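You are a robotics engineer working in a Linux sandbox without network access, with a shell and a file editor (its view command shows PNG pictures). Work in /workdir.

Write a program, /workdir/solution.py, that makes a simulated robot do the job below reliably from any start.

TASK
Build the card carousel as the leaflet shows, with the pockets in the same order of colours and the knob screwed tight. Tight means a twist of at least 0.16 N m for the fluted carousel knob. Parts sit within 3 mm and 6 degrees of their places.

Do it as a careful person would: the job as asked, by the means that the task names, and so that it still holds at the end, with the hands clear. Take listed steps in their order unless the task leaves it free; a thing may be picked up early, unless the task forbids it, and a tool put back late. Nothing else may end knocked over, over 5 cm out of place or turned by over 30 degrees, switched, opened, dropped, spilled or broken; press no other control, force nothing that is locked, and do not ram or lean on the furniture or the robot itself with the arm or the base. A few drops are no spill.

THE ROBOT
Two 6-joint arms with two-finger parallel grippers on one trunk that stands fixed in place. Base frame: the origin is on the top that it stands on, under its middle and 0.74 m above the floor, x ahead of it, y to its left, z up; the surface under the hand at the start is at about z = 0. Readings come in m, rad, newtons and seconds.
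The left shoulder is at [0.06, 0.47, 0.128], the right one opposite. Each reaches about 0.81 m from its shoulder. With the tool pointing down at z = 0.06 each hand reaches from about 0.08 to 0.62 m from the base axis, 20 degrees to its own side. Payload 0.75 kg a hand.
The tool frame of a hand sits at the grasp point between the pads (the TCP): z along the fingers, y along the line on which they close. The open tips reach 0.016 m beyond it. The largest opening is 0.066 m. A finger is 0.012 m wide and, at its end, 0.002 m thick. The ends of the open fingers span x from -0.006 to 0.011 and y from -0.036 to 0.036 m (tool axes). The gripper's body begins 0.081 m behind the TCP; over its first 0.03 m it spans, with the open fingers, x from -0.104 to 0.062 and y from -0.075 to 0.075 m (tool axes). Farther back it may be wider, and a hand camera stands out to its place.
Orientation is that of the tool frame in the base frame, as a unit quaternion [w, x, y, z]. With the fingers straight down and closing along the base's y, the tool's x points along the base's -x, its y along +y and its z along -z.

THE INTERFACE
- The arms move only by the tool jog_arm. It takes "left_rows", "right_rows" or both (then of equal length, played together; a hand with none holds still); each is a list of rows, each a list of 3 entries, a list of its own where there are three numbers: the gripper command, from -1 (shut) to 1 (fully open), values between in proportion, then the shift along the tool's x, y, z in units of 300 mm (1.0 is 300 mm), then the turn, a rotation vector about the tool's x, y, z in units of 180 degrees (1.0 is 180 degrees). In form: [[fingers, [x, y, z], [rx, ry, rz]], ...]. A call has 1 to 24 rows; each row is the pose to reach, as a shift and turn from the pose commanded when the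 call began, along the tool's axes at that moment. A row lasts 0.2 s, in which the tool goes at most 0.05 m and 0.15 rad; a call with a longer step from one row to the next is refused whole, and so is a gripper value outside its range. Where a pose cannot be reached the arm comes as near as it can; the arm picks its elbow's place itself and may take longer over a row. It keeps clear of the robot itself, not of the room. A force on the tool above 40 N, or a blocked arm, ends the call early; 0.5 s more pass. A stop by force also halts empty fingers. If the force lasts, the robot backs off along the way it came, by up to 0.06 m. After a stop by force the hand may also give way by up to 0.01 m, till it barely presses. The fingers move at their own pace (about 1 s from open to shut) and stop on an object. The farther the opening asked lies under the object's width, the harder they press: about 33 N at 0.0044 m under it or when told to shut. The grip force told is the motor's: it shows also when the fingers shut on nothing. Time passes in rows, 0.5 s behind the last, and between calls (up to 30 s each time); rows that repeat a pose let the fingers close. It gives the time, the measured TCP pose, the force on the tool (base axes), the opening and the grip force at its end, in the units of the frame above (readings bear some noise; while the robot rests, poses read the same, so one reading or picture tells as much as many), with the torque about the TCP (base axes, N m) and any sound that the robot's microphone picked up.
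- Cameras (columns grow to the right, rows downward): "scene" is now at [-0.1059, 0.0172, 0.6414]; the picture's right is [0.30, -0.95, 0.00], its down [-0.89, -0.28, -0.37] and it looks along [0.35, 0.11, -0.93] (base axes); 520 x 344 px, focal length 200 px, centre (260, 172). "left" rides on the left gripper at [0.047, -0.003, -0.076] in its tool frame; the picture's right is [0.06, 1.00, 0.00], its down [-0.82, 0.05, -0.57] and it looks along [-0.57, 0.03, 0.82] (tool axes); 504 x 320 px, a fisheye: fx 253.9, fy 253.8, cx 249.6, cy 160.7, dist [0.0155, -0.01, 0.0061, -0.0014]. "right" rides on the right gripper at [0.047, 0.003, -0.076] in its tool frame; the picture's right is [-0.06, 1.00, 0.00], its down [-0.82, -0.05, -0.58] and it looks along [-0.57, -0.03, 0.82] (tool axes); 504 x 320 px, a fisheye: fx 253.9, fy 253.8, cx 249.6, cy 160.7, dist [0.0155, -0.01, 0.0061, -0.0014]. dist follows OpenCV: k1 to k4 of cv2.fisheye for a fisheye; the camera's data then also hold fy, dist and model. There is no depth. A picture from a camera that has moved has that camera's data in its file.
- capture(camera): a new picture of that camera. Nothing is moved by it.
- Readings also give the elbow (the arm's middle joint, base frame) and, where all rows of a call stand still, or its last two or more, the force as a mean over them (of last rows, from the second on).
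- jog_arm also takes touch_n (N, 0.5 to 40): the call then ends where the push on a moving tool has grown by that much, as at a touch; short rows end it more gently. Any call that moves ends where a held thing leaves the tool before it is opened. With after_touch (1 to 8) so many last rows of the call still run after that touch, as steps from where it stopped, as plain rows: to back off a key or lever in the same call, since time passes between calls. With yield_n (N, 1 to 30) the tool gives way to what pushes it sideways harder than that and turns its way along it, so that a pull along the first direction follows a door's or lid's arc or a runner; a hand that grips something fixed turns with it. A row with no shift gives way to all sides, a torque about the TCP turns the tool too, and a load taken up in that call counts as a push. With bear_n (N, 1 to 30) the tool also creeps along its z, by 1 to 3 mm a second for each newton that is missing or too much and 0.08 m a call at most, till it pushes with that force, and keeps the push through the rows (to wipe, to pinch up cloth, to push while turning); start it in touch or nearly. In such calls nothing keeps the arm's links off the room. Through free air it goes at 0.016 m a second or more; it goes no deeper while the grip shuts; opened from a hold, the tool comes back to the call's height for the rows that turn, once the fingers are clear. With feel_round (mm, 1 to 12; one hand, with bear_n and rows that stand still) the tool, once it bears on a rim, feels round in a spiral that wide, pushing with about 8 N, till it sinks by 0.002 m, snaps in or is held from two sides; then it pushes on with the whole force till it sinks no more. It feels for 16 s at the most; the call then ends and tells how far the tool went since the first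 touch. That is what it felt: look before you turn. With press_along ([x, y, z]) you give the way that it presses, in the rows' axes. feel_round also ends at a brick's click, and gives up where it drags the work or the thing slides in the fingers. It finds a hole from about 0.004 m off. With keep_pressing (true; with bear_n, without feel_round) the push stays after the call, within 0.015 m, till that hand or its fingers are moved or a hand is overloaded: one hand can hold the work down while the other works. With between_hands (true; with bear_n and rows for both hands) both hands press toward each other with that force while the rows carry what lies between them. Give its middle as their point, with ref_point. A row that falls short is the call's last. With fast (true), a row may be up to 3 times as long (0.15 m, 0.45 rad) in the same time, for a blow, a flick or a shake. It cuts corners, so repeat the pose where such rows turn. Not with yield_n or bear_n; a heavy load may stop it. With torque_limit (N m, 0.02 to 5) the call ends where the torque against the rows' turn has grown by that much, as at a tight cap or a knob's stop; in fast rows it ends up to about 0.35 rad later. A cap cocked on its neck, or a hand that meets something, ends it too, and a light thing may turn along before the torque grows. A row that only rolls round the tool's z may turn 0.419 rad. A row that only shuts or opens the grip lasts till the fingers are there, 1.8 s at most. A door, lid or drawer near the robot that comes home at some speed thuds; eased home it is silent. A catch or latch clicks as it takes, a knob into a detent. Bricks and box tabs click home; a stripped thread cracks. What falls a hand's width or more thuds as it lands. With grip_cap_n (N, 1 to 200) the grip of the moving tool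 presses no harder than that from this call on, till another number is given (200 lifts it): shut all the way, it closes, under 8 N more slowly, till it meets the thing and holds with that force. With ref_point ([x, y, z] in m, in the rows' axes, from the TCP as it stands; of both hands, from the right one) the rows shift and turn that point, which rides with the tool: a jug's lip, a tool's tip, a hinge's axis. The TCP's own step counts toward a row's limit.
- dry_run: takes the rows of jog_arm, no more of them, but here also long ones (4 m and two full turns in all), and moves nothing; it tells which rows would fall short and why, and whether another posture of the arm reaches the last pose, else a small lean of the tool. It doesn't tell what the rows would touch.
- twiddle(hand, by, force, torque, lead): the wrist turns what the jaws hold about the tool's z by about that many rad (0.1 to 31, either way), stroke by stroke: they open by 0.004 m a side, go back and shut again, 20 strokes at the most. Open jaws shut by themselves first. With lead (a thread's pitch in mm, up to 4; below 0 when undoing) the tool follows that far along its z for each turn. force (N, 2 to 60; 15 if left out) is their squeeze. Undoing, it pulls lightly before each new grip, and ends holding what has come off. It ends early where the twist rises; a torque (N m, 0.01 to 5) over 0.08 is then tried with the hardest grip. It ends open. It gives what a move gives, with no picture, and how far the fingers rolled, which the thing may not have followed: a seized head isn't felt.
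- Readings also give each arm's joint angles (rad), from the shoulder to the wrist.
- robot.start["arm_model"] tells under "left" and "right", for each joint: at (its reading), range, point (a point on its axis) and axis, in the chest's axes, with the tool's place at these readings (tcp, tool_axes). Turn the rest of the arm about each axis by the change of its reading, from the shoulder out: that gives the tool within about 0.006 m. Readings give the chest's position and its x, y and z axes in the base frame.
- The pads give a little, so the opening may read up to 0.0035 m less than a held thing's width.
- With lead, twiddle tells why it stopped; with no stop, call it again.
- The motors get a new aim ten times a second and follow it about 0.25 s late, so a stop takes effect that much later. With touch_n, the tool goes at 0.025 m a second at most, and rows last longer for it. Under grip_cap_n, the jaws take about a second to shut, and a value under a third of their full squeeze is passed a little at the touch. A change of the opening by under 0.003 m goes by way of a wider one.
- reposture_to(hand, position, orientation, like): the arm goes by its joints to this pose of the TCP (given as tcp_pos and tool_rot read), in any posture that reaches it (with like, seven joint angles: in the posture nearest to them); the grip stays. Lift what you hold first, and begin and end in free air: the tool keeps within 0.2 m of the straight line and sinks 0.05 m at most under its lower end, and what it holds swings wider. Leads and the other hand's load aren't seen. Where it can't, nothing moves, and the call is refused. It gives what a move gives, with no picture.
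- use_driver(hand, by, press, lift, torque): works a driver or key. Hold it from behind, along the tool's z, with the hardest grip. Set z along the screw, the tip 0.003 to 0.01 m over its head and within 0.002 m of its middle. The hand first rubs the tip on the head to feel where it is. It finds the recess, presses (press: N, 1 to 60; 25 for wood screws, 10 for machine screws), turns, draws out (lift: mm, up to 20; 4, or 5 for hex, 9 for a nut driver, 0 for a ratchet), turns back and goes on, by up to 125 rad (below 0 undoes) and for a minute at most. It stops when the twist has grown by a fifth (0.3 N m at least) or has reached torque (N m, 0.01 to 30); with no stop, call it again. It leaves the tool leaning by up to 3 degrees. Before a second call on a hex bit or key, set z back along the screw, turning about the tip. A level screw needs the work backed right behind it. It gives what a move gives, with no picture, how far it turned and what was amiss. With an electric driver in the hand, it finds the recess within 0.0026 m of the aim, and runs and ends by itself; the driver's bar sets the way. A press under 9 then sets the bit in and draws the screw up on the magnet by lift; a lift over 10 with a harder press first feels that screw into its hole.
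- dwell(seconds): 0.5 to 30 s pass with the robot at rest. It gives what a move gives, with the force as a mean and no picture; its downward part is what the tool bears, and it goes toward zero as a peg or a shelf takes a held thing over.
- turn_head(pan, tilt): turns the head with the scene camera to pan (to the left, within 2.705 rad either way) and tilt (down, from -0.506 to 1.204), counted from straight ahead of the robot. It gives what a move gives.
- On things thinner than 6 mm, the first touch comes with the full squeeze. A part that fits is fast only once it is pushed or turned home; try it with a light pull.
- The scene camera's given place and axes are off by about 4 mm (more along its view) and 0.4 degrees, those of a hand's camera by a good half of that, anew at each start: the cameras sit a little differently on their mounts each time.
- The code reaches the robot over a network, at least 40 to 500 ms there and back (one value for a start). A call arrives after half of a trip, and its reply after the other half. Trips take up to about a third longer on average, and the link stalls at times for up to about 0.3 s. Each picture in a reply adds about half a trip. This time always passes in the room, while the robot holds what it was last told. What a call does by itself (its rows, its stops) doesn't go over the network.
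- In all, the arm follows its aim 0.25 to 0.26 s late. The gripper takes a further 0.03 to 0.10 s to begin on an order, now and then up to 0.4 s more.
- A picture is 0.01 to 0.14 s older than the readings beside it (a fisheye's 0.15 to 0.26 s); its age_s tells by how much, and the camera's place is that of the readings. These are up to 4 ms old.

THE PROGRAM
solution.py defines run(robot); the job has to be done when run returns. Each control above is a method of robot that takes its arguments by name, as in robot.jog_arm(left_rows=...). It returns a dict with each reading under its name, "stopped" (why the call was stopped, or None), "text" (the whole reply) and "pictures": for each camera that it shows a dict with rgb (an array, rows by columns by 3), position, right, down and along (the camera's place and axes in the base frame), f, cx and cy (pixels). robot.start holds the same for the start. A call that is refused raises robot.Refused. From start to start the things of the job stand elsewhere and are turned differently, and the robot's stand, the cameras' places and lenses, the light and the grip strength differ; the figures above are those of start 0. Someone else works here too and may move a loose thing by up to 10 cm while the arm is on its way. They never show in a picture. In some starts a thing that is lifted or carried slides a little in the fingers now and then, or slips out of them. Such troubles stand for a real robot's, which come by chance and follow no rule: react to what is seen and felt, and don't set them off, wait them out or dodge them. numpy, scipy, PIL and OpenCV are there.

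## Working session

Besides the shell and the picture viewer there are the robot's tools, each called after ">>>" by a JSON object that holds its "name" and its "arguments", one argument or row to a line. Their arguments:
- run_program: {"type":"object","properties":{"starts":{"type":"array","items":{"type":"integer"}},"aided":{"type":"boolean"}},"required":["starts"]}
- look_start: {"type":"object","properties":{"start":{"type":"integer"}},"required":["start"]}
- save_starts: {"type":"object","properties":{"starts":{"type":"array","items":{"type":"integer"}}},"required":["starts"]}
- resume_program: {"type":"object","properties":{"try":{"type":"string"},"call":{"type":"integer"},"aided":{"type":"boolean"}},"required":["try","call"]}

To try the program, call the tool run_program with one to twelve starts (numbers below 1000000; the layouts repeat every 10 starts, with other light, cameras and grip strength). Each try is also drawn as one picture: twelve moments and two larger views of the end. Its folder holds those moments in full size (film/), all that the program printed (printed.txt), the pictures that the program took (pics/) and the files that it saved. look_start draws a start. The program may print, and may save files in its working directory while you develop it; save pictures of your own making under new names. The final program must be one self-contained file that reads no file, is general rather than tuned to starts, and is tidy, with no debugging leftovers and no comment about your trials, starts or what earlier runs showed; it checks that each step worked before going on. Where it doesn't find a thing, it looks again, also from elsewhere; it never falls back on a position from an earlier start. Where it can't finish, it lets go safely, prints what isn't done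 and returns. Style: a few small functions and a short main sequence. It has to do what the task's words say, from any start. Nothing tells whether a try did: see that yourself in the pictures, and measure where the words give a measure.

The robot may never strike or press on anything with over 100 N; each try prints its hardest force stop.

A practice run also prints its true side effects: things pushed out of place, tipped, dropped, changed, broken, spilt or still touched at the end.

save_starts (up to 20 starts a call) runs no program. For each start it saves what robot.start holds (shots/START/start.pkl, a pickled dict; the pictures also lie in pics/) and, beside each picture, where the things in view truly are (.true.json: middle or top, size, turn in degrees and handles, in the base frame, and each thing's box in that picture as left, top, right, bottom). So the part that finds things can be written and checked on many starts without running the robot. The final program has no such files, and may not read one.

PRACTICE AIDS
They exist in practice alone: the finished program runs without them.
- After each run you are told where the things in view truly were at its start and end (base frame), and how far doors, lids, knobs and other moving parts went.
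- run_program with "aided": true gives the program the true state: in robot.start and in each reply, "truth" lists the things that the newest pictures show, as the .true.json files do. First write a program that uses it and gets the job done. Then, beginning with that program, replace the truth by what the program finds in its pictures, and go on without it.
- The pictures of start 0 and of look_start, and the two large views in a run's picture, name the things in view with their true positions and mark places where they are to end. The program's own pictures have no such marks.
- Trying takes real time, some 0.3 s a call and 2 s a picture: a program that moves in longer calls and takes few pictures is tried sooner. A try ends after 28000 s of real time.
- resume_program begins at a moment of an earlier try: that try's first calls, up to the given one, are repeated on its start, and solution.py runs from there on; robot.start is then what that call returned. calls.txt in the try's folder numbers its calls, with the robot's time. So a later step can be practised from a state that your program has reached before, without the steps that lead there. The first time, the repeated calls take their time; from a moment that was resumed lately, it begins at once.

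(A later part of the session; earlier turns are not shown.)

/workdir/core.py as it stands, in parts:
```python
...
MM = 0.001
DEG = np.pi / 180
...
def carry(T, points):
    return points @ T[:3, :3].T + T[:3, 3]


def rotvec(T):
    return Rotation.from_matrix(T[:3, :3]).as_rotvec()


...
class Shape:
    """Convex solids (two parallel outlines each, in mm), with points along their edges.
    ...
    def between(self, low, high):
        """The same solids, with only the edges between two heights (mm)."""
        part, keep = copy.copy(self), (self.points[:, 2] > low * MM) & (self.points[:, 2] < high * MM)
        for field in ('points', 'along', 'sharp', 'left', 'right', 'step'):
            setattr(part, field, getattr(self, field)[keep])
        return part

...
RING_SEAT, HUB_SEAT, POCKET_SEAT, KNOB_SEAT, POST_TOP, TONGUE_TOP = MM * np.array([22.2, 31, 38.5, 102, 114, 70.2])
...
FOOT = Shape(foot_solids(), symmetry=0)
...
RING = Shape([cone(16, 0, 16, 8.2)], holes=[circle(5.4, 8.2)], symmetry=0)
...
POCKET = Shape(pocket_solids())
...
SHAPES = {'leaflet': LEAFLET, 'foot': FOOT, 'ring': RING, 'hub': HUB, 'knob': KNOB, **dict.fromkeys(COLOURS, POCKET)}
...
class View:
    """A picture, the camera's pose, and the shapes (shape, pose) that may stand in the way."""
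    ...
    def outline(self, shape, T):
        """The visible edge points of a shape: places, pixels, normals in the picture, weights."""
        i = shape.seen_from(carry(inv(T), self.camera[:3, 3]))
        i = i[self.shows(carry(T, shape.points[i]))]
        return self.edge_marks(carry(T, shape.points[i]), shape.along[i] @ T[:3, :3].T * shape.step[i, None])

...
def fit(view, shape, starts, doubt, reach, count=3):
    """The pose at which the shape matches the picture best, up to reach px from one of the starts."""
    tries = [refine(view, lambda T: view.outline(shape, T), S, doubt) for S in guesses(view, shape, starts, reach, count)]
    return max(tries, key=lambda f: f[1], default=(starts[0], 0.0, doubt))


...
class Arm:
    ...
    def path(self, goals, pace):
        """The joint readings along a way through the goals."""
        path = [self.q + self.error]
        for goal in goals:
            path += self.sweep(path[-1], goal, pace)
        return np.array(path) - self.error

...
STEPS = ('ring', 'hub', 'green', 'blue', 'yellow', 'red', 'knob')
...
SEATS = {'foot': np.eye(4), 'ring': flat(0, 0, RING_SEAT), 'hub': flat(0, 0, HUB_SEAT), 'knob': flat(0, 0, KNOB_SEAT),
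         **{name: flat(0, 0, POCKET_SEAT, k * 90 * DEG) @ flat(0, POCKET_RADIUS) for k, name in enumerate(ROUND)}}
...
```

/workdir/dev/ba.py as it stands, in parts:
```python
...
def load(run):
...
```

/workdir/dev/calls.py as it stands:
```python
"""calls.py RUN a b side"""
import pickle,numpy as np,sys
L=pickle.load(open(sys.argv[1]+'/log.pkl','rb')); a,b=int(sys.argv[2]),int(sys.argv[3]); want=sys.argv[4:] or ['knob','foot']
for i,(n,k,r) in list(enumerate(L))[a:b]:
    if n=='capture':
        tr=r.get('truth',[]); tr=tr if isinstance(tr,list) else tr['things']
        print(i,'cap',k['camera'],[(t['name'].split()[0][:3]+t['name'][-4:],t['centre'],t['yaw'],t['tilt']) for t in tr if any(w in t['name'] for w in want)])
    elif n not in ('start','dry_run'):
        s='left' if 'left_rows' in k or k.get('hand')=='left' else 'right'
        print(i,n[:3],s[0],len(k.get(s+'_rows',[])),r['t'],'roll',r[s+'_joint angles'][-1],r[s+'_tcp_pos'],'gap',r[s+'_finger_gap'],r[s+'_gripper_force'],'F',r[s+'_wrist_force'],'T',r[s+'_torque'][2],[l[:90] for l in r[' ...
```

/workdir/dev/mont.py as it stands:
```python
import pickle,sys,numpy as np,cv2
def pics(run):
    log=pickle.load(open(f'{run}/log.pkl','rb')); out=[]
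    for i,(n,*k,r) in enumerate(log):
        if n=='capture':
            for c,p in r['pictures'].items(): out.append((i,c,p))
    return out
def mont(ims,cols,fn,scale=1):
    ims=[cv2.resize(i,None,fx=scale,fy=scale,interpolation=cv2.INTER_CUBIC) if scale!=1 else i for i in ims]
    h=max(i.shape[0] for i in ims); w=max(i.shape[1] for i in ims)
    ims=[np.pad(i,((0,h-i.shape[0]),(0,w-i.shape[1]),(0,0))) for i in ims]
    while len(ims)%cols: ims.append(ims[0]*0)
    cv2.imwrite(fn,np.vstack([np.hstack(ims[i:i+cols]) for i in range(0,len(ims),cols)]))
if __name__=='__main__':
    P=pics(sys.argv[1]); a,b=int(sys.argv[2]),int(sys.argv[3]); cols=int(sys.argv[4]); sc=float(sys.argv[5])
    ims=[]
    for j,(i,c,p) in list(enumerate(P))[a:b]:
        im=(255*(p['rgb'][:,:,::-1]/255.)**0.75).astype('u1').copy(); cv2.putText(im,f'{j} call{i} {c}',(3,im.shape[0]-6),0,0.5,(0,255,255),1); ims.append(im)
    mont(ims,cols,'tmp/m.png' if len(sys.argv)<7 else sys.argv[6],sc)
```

View /workdir/tmp/m1.png

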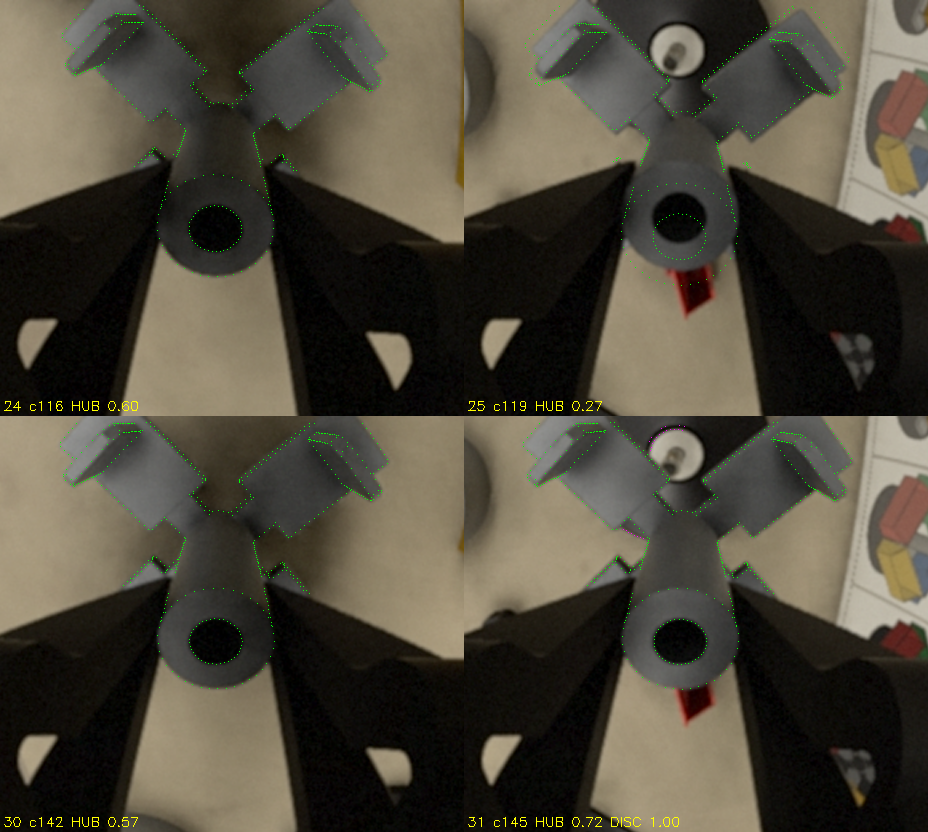

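```bash
cd /workdir; python dev/calls.py runs/026_start16 371 383 hub | cut -c1-200; python dev/show.py runs/026_start16 c371,382, 2 1.3 2>/dev/null || python dev/show.py runs/026_start16 c371,382 2 1.3; cp tmp/m.png tmp/m1.png; python - <<'E'
import pickle,glob,numpy as np,collections
S=collections.defaultdict(list)
for d in sorted(glob.glob('runs/02[46]*')):
    F=pickle.load(open(d+'/fits.pkl','rb'))
    by=collections.defaultdict(list)
    for f in F: by[f['call'],f['shape']].append(f['share'])
    for (c,s),v in by.items(): S[s].append((round(max(v),2),d[-2:],c))
for s,v in S.items():
    v.sort(); print(s,len(v),'median',v[len(v)//2][0],[(float(a),b,c) for a,b,c in v[:9]])
E
```

```text
371 cap right [('gre hub', [0.177, 0.017, 0.066], 30.0, 0)]
372 jog r 2 681.7 roll -2.66 [0.1747, 0.0203, 0.1353] gap 0.0455 0.1 F [-1.2, -1.9, -1.6] T 0.0 
373 jog r 3 683.4 roll -2.66 [0.1758, 0.0202, 0.1355] gap 0.0306 22.7 F [0.0, -0.9, -0.5] T 0.04 
374 jog r 1 684.3 roll -2.66 [0.1758, 0.0203, 0.1355] gap 0.0306 22.2 F [2.2, 10.9, 10.2] T 0.05 
375 jog r 5 686.0 roll -1.267 [0.1755, 0.0204, 0.1353] gap 0.0306 22.6 F [2.2, 10.2, 8.8] T 0.08 
376 jog r 5 687.7 roll 0.129 [0.1745, 0.0204, 0.1349] gap 0.0306 22.7 F [-0.8, -3.6, 0.1] T 0.07 
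377 jog r 5 689.4 roll 1.536 [0.1741, 0.0217, 0.1348] gap 0.0306 22.6 F [0.1, 2.6, 0.3] T 0.06 
378 jog r 5 691.0 roll 2.742 [0.1766, 0.0212, 0.1349] gap 0.0306 22.3 F [0.4, -2.1, 0.5] T 0.06 
379 jog r 1 692.0 roll 2.745 [0.1768, 0.0209, 0.1349] gap 0.0306 22.8 F [-1.5, -8.5, -1.8] T 0.01 
380 jog r 3 693.5 roll 2.745 [0.1753, 0.0202, 0.1351] gap 0.0456 0.1 F [-1.8, -5.4, -2.3] T 0.01 
381 jog r 15 697.2 roll -2.59 [0.1756, 0.0203, 0.1361] gap 0.0456 0.0 F [-3.7, -13.7, -6.0] T -0.01 
382 cap right [('gre hub', [0.179, 0.016, 0.066], 3.0, 0)]
96 pictures
DISC 246 median 0.86 [(0.15, '13', 12), (0.53, '17', 122), (0.53, '25', 190), (0.55, '25', 74), (0.65, '20', 108), (0.65, '25', 132), (0.69, '16', 104), (0.69, '25', 188), (0.71, '17', 81)]
RING 164 median 0.92 [(0.04, '23', 35), (0.75, '14', 74), (0.76, '28', 42), (0.77, '16', 46), (0.78, '17', 27), (0.79, '16', 44), (0.79, '18', 43), (0.79, '23', 55), (0.79, '29', 69)]
HUB 216 median 0.78 [(0.13, '25', 54), (0.13, '27', 89), (0.27, '23', 119), (0.32, '17', 95), (0.38, '13', 107), (0.48, '14', 152), (0.49, '13', 109), (0.52, '13', 112), (0.57, '23', 142)]
STAND 639 median 0.76 [(0.5, '16', 382), (0.51, '12', 378), (0.51, '14', 376), (0.51, '20', 395), (0.53, '21', 390), (0.55, '21', 356), (0.55, '26', 368), (0.57, '23', 282), (0.57, '26', 403)]
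POCKET 629 median 0.79 [(0.1, '24', 16), (0.19, '26', 139), (0.21, '29', 261), (0.49, '17', 335), (0.52, '23', 232), (0.52, '23', 248), (0.52, '23', 250), (0.54, '23', 230), (0.54, '23', 242)]
KNOB 134 median 0.64 [(0.41, '22', 347), (0.42, '25', 382), (0.43, '16', 334), (0.43, '16', 337), (0.43, '16', 339), (0.45, '25', 377), (0.45, '27', 360), (0.46, '29', 321), (0.48, '14', 346)]
```

View /workdir/tmp/m1.png

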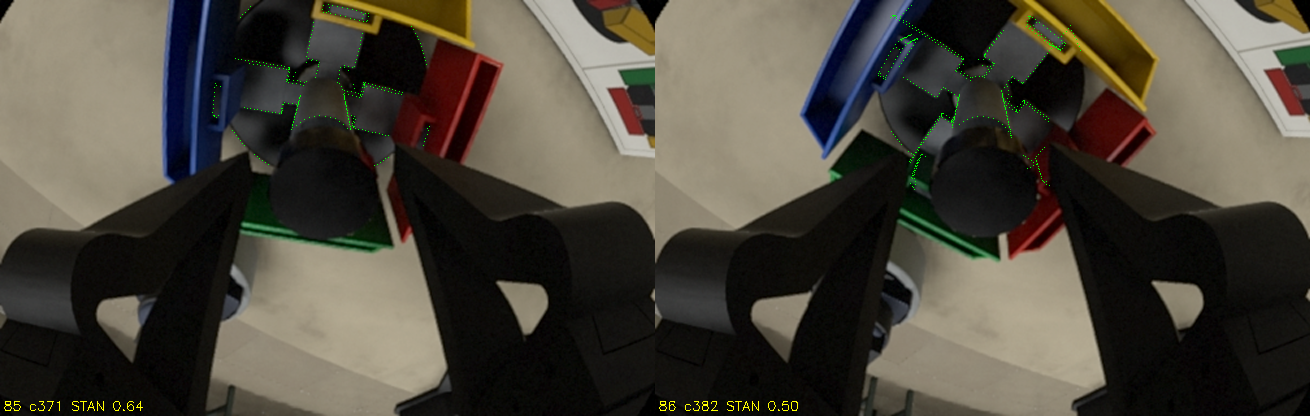

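```bash
cd /workdir; cat > tmp/t_asm.py <<'E'
import sys,pickle,glob,numpy as np,collections; sys.path[:0]=['/workdir','/workdir/dev']
import core as c
from core import *
from multiprocessing import Pool
np.set_printoptions(precision=2,suppress=True,linewidth=200)
import functools
@functools.lru_cache(None)
def asm(built): return Shape([carry(SEATS[n], s*MM)/MM for n in ('foot',)+built for s in SHAPES[n].solids])
def one(d):
    L=pickle.load(open(d+'/log.pkl','rb')); F=pickle.load(open(d+'/fits.pkl','rb')); S=pickle.load(open(d+'/states.pkl','rb')); out=[]
    for f in F:
        if f['shape']!='STAND' or f['share']<0.45 or f['args'][0][0]>10: continue
        st=S[f['call']]; built=tuple(n for n in st['bench']['built'] if n!='knob')
        if len(built)<3: continue
        pic=list(L[f['call']][2]['pictures'].values())[0]; v=View(pic,f['camera'])
        scr=[(getattr(c,n),T) for n,T in f['screens']]
        held=[a['holds'] for a in st['arms'] if a['holds']]
        near=lambda T: any(norm((T-f['prior']@SEATS[n])[:3,3])<1e-3 for n in built)
        v.screens=[(s,T) for s,T in scr if not (s in (POCKET,RING) and near(T))]
        T,sh,_=fit(v,asm(built),[f['prior']],f['doubt'],6,2)
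        nxt=STEPS[len(built)]
        p=np.array([0,0,POST_TOP]) if nxt=='knob' else carry(SEATS[nxt],np.array([0,-0.01145,0.032]))
        out.append((nxt,bool(held),f['share'],sh,*(carry(T,p)-carry(f['T'],p))*1000,*rotvec(inv(f['T'])@T)/DEG))
    return out
if __name__=='__main__':
    R=sum(Pool(4).map(one,sorted(glob.glob('runs/02[46]*'))),[])
    for k in sorted({r[:2] for r in R}):
        A=np.array([r[2:] for r in R if r[:2]==k]); print(k,len(A),'old min/med',A[:,0].min().round(2),np.median(A[:,0]).round(2),'new',A[:,1].min().round(2),np.median(A[:,1]).round(2),'rms',np.sqrt((A[:,2:]**2).mean(0)),'max',abs(A[:,2:]).max(0))
E
nproc; time python tmp/t_asm.py
```

```text
2
('blue', False) 16 old min/med 0.68 0.74 new 0.58 0.71 rms [0.55 0.65 0.69 0.14 0.32 0.54] max [1.28 1.22 1.73 0.27 0.69 1.64]
('blue', True) 54 old min/med 0.57 0.8 new 0.61 0.77 rms [0.33 0.12 0.33 0.05 0.09 0.12] max [1.14 0.45 0.71 0.15 0.55 0.4 ]
('knob', False) 195 old min/med 0.46 0.71 new 0.31 0.72 rms [0.32 0.39 0.56 0.15 0.16 0.74] max [0.83 1.83 1.45 0.41 0.55 3.01]
('knob', True) 54 old min/med 0.64 0.74 new 0.65 0.75 rms [0.25 0.25 0.56 0.09 0.13 0.22] max [0.5  0.58 1.41 0.26 0.34 0.59]
('red', False) 16 old min/med 0.74 0.82 new 0.63 0.81 rms [0.62 0.46 0.53 0.17 0.12 0.79] max [1.62 1.03 0.98 0.35 0.23 1.8 ]
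('red', True) 57 old min/med 0.69 0.83 new 0.55 0.76 rms [0.6  0.34 0.81 0.06 0.12 0.35] max [1.32 0.99 1.43 0.15 0.42 1.59]
('yellow', False) 16 old min/med 0.64 0.77 new 0.56 0.73 rms [0.33 0.54 0.57 0.27 0.11 0.53] max [0.9  1.69 1.18 0.56 0.3  1.36]
('yellow', True) 55 old min/med 0.68 0.85 new 0.65 0.82 rms [0.2  0.27 0.51 0.1  0.06 0.25] max [0.77 0.85 1.51 0.3  0.21 0.59]
real	5m6.378s
user	9m58.583s
sys	0m5.745s
```

```bash
cd /workdir; cat > dev/slides.py <<'E'
import sys,glob,re,numpy as np
for d in sorted(sum((glob.glob('runs/'+p+'*') for p in sys.argv[1:]),[])):
    out=[];cur=None
    for l in open(d+'/notes.txt'):
        if l.startswith('=='): cur=[l.split()[1],[]]; out.append(cur)
        if l.startswith('  hold') and cur:
            v=[float(x) for x in re.findall(r'-?\d+\.?\d*',l)]; cur[1].append(v)
    txt=[]
    for n,V in out:
        if V:
            V=np.array(V); z=V[:,3]; t=np.hypot(V[:,4],V[:,5])
            if abs(z).max()>2.2 or t.max()>2.5: txt.append(f"{n}:"+','.join(f'{x:.0f}' for x in z)+(f' tilt{t.max():.0f}' if t.max()>2.5 else '')+(f' yaw{abs(V[:,6]).max():.0f}' if abs(V[:,6]).max()>2 else ''))
    print(d[5:],' | '.join(txt))
E
python dev/slides.py 024 026
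```

```text
024_start12 blue:1,1,6,6,6 | red:-1,3,3,3,3
024_start13 hub:-0,-0,-1,-0,0 tilt8
024_start14 hub:0,3,3,3,3,3,3 yaw3 | blue:6,6,11,11,12,12 | yellow:0,12,12,12,12
024_start18 
026_start16 
026_start17 hub:-1,-1,-0,-0,19
026_start20 
026_start21 
026_start22 hub:1,2,2,2,2,2,2,2 yaw5 | yellow:1,5,5,5,5 | red:-0,14,14,14,14
026_start23 hub:-0,-1 tilt3 | knob:-0,-0,-0,-0,-0,-0 tilt3
026_start24 green:1,4,4,4,4,4,4 | yellow:1,6,6,6,6 | red:1,4,4,4,4,4
026_start25 ring:-1,-1,-1,-1,-1 tilt3 | hub:0,0,0,0,0,0,-0 tilt3 | hub:-0,-0,-0,-0,-0,-0,-0,-1 tilt3
026_start26 
026_start27 hub:0,0,0,0,-7 | red:0,7,7,7,7
026_start28 green:1,8,8,8,8 | blue:-1,2,3,3,3
026_start29 blue:2,2,2,2,2
```

```bash
cd /workdir; python dev/calls.py runs/026_start17 80 98 hub foot | cut -c1-200 | grep -v "jog l 2 "; awk '/^== hub/{p=1} /^== green/{p=0} p' runs/024_start13/notes.txt | cut -c1-150; python dev/calls.py runs/024_start13 100 135 hub foot | grep cap | cut -c1-200; python dev/show.py runs/024_start13 c107,109,112 3 1.6 110,0,400,260; cp tmp/m.png tmp/m1.png
```

```text
80 jog l 4 141.7 roll -0.274 [0.19, -0.0419, 0.1884] gap 0.0234 19.8 F [0.5, -7.4, 0.2] T 0.01 
81 cap left [('carfoot', [0.193, -0.016, 0.057], -26.0, 0), ('gre hub', [0.193, -0.035, 0.163], 46.0, 1)]
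82 jog l 6 144.6 roll -0.286 [0.1907, -0.0206, 0.1823] gap 0.0234 20.0 F [1.0, -3.9, -0.8] T 0.04 
90 cap left [('carfoot', [0.193, -0.016, 0.057], -26.0, 0), ('gre hub', [0.194, -0.015, 0.157], 46.0, 0)]
91 jog l 5 154.2 roll -0.283 [0.1908, -0.0213, 0.1735] gap 0.0234 19.8 F [-2.1, 10.7, -5.7] T -0.01 
92 jog l 4 155.6 roll -0.283 [0.191, -0.0227, 0.1732] gap 0.0234 19.8 F [2.3, -6.2, 7.8] T 0.02 
93 jog l 5 157.2 roll -0.283 [0.1908, -0.0235, 0.172] gap 0.0234 19.9 F [-3.8, 6.3, -1.7] T 0.03 
94 jog l 5 158.8 roll -0.283 [0.1905, -0.0247, 0.1688] gap 0.0234 20.3 F [3.6, -15.3, 12.0] T 0.05 
95 cap left [('carfoot', [0.193, -0.016, 0.057], -26.0, 0), ('gre hub', [0.194, -0.017, 0.149], 46.0, 6)]
96 jog l 24 165.1 roll -0.054 [0.0629, 0.2474, 0.1084] gap 0.0234 20.0 F [1.6, -1.0, 4.3] T -0.04 
97 jog l 4 166.5 roll -0.049 [0.0634, 0.2483, 0.0889] gap 0.0234 19.5 F [-1.2, -0.4, -2.3] T 0.03 
== hub 91
gap 0.0232 [ 0.6  0.4  0.3  0.6 -2.1 -5. ]
  hold 0.72 [ 0.9  1.3 -0.   1.7 -1.3  0.3]
  hold 0.38 [ 2.8  3.4 -0.3  2.7 -2.5  0.6]
post 0.0 [] [-0.  0. -0.] 0.0
  hold 0.49 [ 3.6  4.3 -1.2  3.9 -3.6  0.5]
post 0.6 [58. 42. 29. 60.] [ 0.4 -0.3 -0.1] 1.5
  hold 0.52 [ 4.   4.6 -0.2  5.  -4.7  0.5]
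post 0.0 [] [0. 0. 0.] 0.0
lined up [-0.2  0.2  8.5] [-1.5  1.3  0.2]
lags [1.7 2.6] 1.1
  hold 0.68 [ 4.1  4.9  0.2  5.8 -5.2  0.5]
post 0.0 [] [-0. -0.  0.] 0.0
stage [ 0.7 -1.  -5.5]
lags [0.9 0.8 1.  3.  1.2] 1.2
left 0.75 [-0.2 -0.4  1.8 -1.3  9.  -3.7]
carousel 6 0.91
104 cap left [('carfoot', [0.185, 0.017, 0.057], -11.0, 0), ('gre hub', [0.064, 0.304, 0.064], -61.0, 2)]
107 cap left [('carfoot', [0.185, 0.017, 0.057], -11.0, 0), ('gre hub', [0.196, -0.003, 0.188], -45.0, 5)]
109 cap left [('carfoot', [0.185, 0.017, 0.057], -11.0, 0), ('gre hub', [0.187, -0.004, 0.163], -45.0, 5)]
112 cap left [('carfoot', [0.185, 0.017, 0.057], -11.0, 0), ('gre hub', [0.184, 0.018, 0.155], -45.0, 3)]
115 cap left [('carfoot', [0.185, 0.017, 0.057], -11.0, 0), ('gre hub', [0.186, 0.017, 0.142], -45.0, 1)]
125 cap left [('carfoot', [0.185, 0.017, 0.057], -11.0, 0), ('gre hub', [0.185, 0.017, 0.066], -45.0, 0)]
128 cap scene [('carfoot', [0.185, 0.017, 0.057], -11.0, 0), ('gre hub', [0.185, 0.017, 0.066], -45.0, 0)]
95 pictures
```

View /workdir/tmp/m1.png

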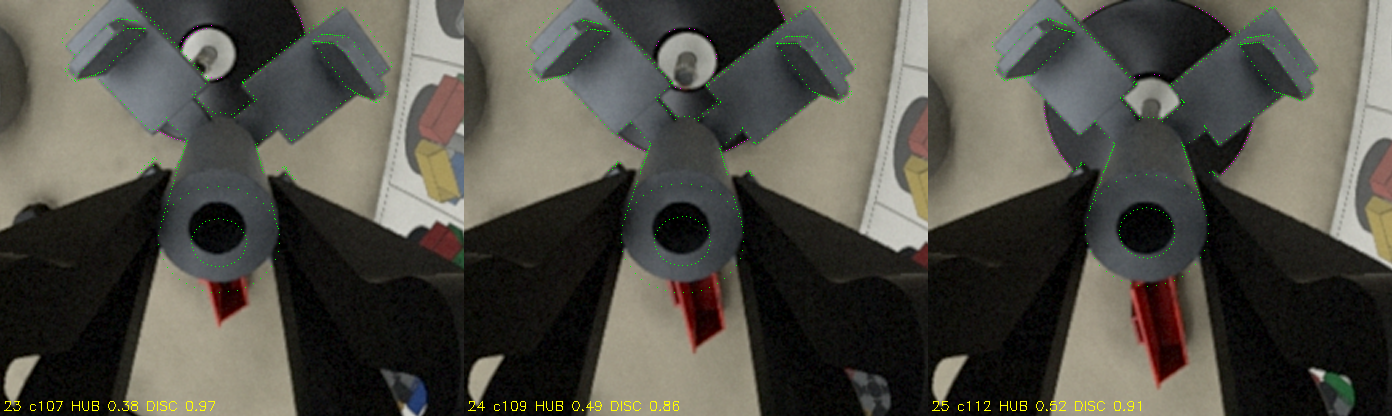

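```bash
cd /workdir; ls runs | grep -E "start(3|13|23)$"; awk '/^== hub/{p=1} /^== green/{p=0} p' runs/021_start13/printed.txt | head -12| cut -c1-150; python dev/calls.py runs/024_start13 92 108 hub | cut -c1-200; ls runs/024_start13/film runs/026_start23/film; python - <<'E'
import pickle,numpy as np
L=pickle.load(open('runs/024_start13/log.pkl','rb'))
for i in (102,103,105): print(i,L[i][0],L[i][2]['left_joint angles'],L[i][2]['left_elbow'])
for r in L[105][1]['left_rows']: print(np.round(np.r_[r[1]]*300,0),np.round(np.r_[r[2]]*180,1))
E
```

```text
011_start13
012_start13
020_start13
021_start13
022_start13
023_start13
024_start13
026_start23
== hub 69
gap 0.0234 [-0.5 -0.4  0.8 -2.4 -0.8  1.7]
  hold 0.7 [-0.2 -0.6 -0.3 -0.8  0.7 -0.3]
  hold 0.76 [-2.6 -3.   0.3 -3.5  3.1 -0. ]
post 0.6 [45. 60. 21. 55.] [ 0.5  0.6 -0.2] 2.2
  hold 0.7 [-2.6 -2.9  0.1 -3.3  3.1 -0. ]
post 0.65 [45. 47. 65. 33.] [ 0.1 -0.8  0.5] 8.1
  hold 0.71 [-2.6 -3.1  0.3 -3.5  3.2 -0.1]
post 0.0 [] [ 0.  0. -0.] 0.0
lined up [ 1.1  1.4 10.8] [-0.6  0.2 -0.1]
  hold 0.72 [-2.6 -3.   0.4 -3.5  3.2 -0.1]
post 0.0 [] [ 0. -0. -0.] 0.0
92 jog l 3 169.1 roll 0.009 [0.3312, 0.472, 0.2596] gap 0.0445 0.1 F [2.3, 1.0, 2.7] T -0.02 
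93 jog l 24 174.6 roll -0.344 [0.096, 0.2027, 0.2076] gap 0.0445 0.0 F [-0.2, -2.5, 5.8] T 0.06 
94 jog l 13 177.8 roll -0.356 [0.0723, 0.3139, 0.1356] gap 0.0445 0.0 F [0.6, 3.2, -0.5] T 0.01 
95 cap left [('gre hub', [0.064, 0.304, 0.035], -61.0, 0)]
96 jog l 6 182.0 roll -0.223 [0.0568, 0.2889, 0.0975] gap 0.0445 0.0 F [0.3, -1.1, 0.9] T 0.04 
97 cap left [('gre hub', [0.064, 0.304, 0.035], -61.0, 0)]
98 jog l 5 184.1 roll -0.216 [0.0568, 0.2891, 0.0646] gap 0.0445 0.0 F [-0.1, 2.6, -6.1] T 0.01 
99 cap left [('gre hub', [0.064, 0.304, 0.035], -61.0, 0)]
100 jog l 4 186.1 roll -0.236 [0.0577, 0.2877, 0.0615] gap 0.0445 0.0 F [-1.0, 2.7, -3.1] T 0.05 
101 jog l 4 187.5 roll -0.234 [0.0577, 0.2879, 0.0617] gap 0.0445 0.1 F [-1.1, -5.2, -3.5] T 0.02 
102 jog l 3 189.2 roll -0.236 [0.0578, 0.2878, 0.0618] gap 0.0232 31.2 F [-0.3, -3.3, -0.2] T 0.03 
103 jog l 5 190.8 roll -0.232 [0.058, 0.288, 0.0913] gap 0.0232 30.5 F [-0.1, -1.4, -0.5] T 0.02 
104 cap left [('gre hub', [0.064, 0.304, 0.064], -61.0, 2)]
105 jog l 24 197.1 roll -0.25 [0.1907, -0.0182, 0.2141] gap 0.0232 30.8 F [-6.3, 20.8, -10.7] T 0.01 
106 jog l 3 198.4 roll -0.25 [0.1907, -0.0183, 0.211] gap 0.0232 30.7 F [4.5, -17.5, 7.3] T 0.02 
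107 cap left [('gre hub', [0.196, -0.003, 0.188], -45.0, 5)]
runs/024_start13/film:
00_0s.png
01_36s.png
02_74s.png
03_109s.png
04_152s.png
05_209s.png
06_315s.png
07_431s.png
08_549s.png
09_638s.png
10_747s.png
11_829s.png

runs/026_start23/film:
00_0s.png
01_37s.png
02_83s.png
03_128s.png
04_178s.png
05_267s.png
06_354s.png
07_520s.png
08_598s.png
09_672s.png
10_829s.png
11_906s.png
102 jog_arm [1.618, -0.454, 0.0, 2.595, -0.038, 0.962, -0.236] [0.0641, 0.5479, 0.4241]
103 jog_arm [1.62, -0.517, 0.0, 2.527, -0.038, 1.098, -0.232] [0.0651, 0.5668, 0.418]
105 jog_arm [1.326, 0.578, 0.0, 0.77, -0.045, 1.798, -0.25] [0.1121, 0.263, 0.3471]
[ -2.   1. -24.] [-0.3 -0.7 -0.1]
[ -3.   2. -43.] [-0.3 -0.7 -0.3]
[ -3.   3. -63.] [-0.4 -0.7 -0.4]
[ -3.   4. -83.] [-0.4 -0.7 -0.6]
[  -3.    5. -103.] [-0.4 -0.7 -0.7]
[  -3.    6. -123.] [-0.4 -0.7 -0.9]
[ -23.   15. -118.] [-0.4  0.3 -1.7]
[ -41.   24. -117.] [-0.4  0.4 -2.6]
[ -58.   33. -116.] [-0.4  0.6 -3.5]
[ -74.   43. -115.] [-0.4  0.7 -4.4]
[ -90.   53. -114.] [-0.5  0.9 -5.3]
[-106.   64. -113.] [-0.5  1.  -6.2]
[-121.   75. -112.] [-0.4  1.5 -7.2]
[-136.   88. -112.] [-0.4  1.7 -8.1]
[-151.  100. -111.] [-0.5  1.8 -9.1]
[-166.  114. -110.] [ -0.5   2.  -10.1]
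[-180.  127. -109.] [ -0.5   2.1 -11. ]
[-194.  142. -108.] [ -0.5   2.3 -12. ]
[-207.  157. -107.] [ -0.5   2.4 -13. ]
[-220.  172. -106.] [ -0.5   2.6 -14. ]
[-232.  188. -106.] [ -0.5   2.7 -15.1]
[-244.  204. -105.] [ -0.5   2.8 -16.1]
[-256.  220. -104.] [ -0.5   3.  -17.2]
[-256.  220. -104.] [ -0.5   3.  -17.2]
```

View /workdir/runs/026_start23/film.png

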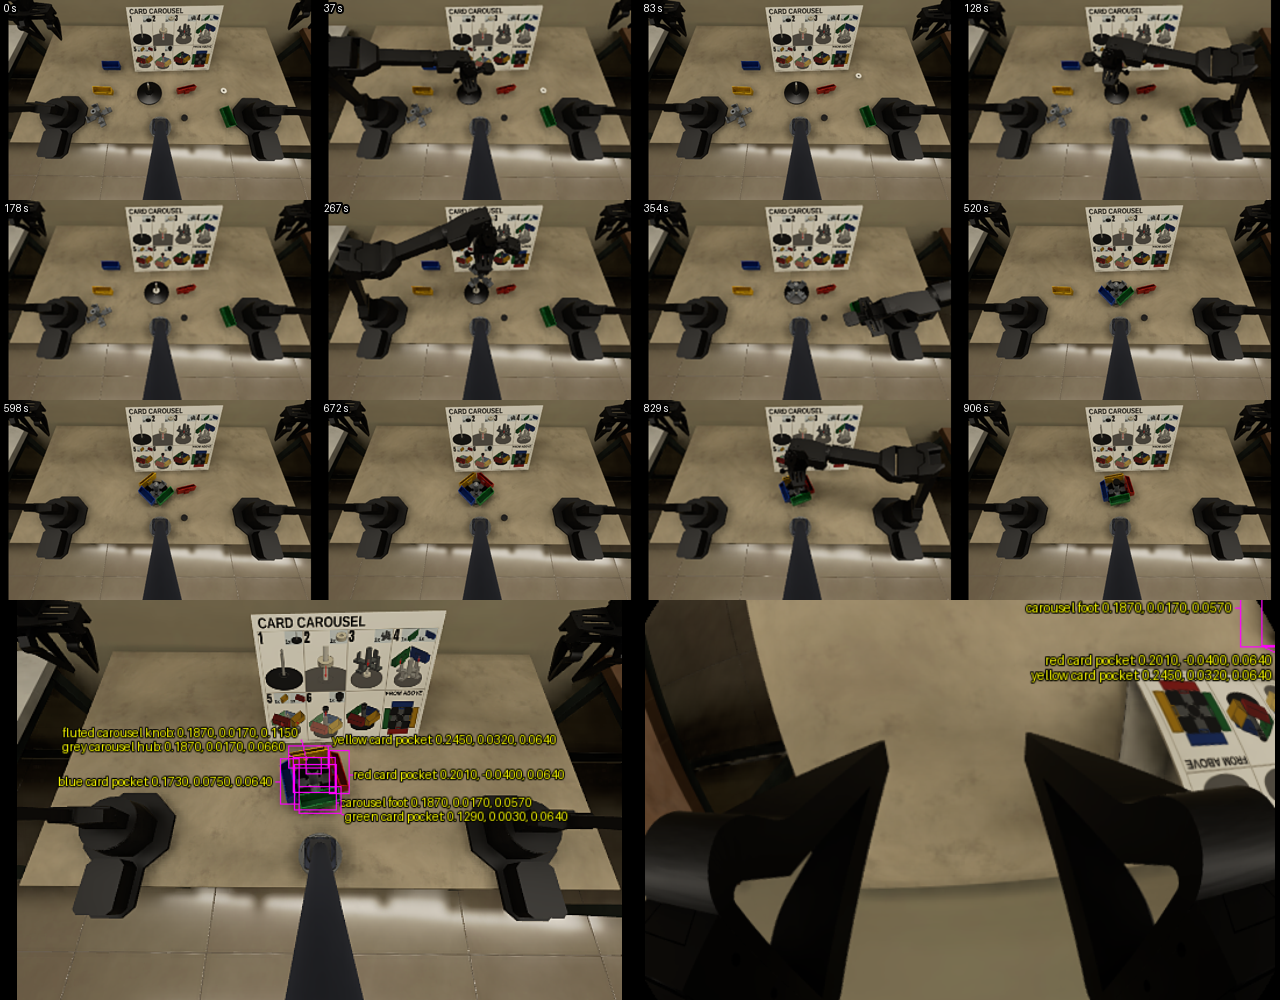

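```bash
cd /workdir; cat > dev/drops.py <<'E'
import pickle,glob,sys
for d in sorted(sum((glob.glob('runs/'+p+'*') for p in sys.argv[1:]),[])):
    try: L=pickle.load(open(d+'/log.pkl','rb'))
    except Exception: continue
    for i,(n,k,r) in enumerate(L):
        if n=='jog_arm' and r.get('stopped'):
            s='left' if 'left_rows' in k else 'right'
            prev=[x[2] for x in L[:i] if x[0]=='jog_arm']
            g=[j for j in range(i) if L[j][0]=='jog_arm' and 'grip_cap_n' in L[j][1]][-1]
            print(d[5:],i,r['stopped'][:70],'at',r[s+'_tcp_pos'],'grip at',L[g][2][s+'_tcp_pos'],'dt',round(r['t']-L[g][2]['t'],1),'gap',L[g][2][s+'_finger_gap'])
E
python dev/drops.py 01 02; cat > tmp/t_disc.py <<'E'
import sys,pickle,glob,numpy as np; sys.path[:0]=['/workdir','/workdir/dev']
import core as c
from core import *
np.set_printoptions(precision=1,suppress=True,linewidth=200)
RIM=FOOT.between(-1,9.3); R=[]
for d in sorted(glob.glob('runs/026*'))[:8]:
    L=pickle.load(open(d+'/log.pkl','rb')); F=pickle.load(open(d+'/fits.pkl','rb')); S=pickle.load(open(d+'/states.pkl','rb'))
    for f in F:
        if f['shape']!='DISC' or f['share']<0.45: continue
        st=S[f['call']]; held=[a['holds'] for a in st['arms'] if a['holds']]
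        v=View(list(L[f['call']][2]['pictures'].values())[0],f['camera']); v.screens=[(getattr(c,n),T) for n,T in f['screens']]
        T,sh,left=fit(v,RIM,[f['prior']],f['doubt'],*f['args'][0])
        R.append((str(held)+str(st['bench']['built']),f['share'],sh,v.outline(RIM,T)[3].sum(),*(T-f['T'])[:3,3]*1000,*rotvec(inv(f['T'])@T)[:2]/DEG))
for k in sorted({r[0] for r in R}):
    A=np.array([r[1:] for r in R if r[0]==k]); print(k,len(A),'old',A[:,0].min().round(2),np.median(A[:,0]).round(2),'new',A[:,1].min().round(2),np.median(A[:,1]).round(2),'weight',A[:,2].min().round(),np.median(A[:,2]).round(),'med abs',np.median(abs(A[:,3:]),0),'max',abs(A[:,3:]).max(0))
E
time python tmp/t_disc.py
```

```text
['hub']['ring'] 61 old 0.53 0.87 new 0.0 1.0 weight 0.0 28.0 med abs [0.  0.3 0.3 0.  0. ] max [25.8 44.1  5.   0.4  0.3]
['ring'][] 43 old 0.75 0.83 new 1.0 1.0 weight 63.0 80.0 med abs [0. 0. 0. 0. 0.] max [0.3 0.3 0.3 0.4 1.1]
[]['ring'] 8 old 0.9 0.91 new 1.0 1.0 weight 86.0 91.0 med abs [0. 0. 0. 0. 0.] max [0.  0.  0.  0.1 0. ]
[][] 18 old 0.78 0.85 new 1.0 1.0 weight 96.0 105.0 med abs [0. 0. 0. 0. 0.] max [0.1 0.2 0.3 0.8 0.8]Traceback (most recent call last):
  File "/workdir/dev/drops.py", line 9, in <module>
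    g=[j for j in range(i) if L[j][0]=='jog_arm' and 'grip_cap_n' in L[j][1]][-1]
      ~~~~~~~~~~~~~~~~~~~~~~~~~~~~~~~~~~~~~~~~~~~~~~~~~~~~~~~~~~~~~~~~~~~~~~~^^^^
IndexError: list index out of range

real	0m11.926s
user	0m11.920s
sys	0m0.551s
```

```bash
cd /workdir; sed -i "s/if n=='jog_arm' and r.get('stopped'):/if n=='jog_arm' and 'left the tool' in (r.get('stopped') or ''):/; s/and 'grip_cap_n' in L\[j\]\[1\]\]\[-1\]/and 'grip_cap_n' in L[j][1]][-1:]; g=g[0] if g else i/" dev/drops.py; python dev/drops.py 01 02
```

```text
020_start19 21 stopped in row 9 (right hand): the held thing left the tool; the comma at [0.1346, -0.0241, 0.0993] grip at [0.1062, -0.134, 0.0783] dt 5.5 gap 0.0095
021_start12 100 stopped in row 8 (left hand): the held thing left the tool; the comman at [0.0542, 0.2533, 0.2008] grip at [0.0539, 0.2524, 0.0658] dt 4.3 gap 0.0234
021_start19 259 stopped in row 5 (left hand): the held thing left the tool; the comman at [0.2893, 0.2922, 0.0562] grip at [0.2896, 0.2917, 0.0253] dt 2.4 gap 0.0334
026_start28 192 stopped in row 5 (right hand): the held thing left the tool; the comma at [-0.0054, -0.2381, 0.0556] grip at [-0.005, -0.2393, 0.0259] dt 2.1 gap 0.0332
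```

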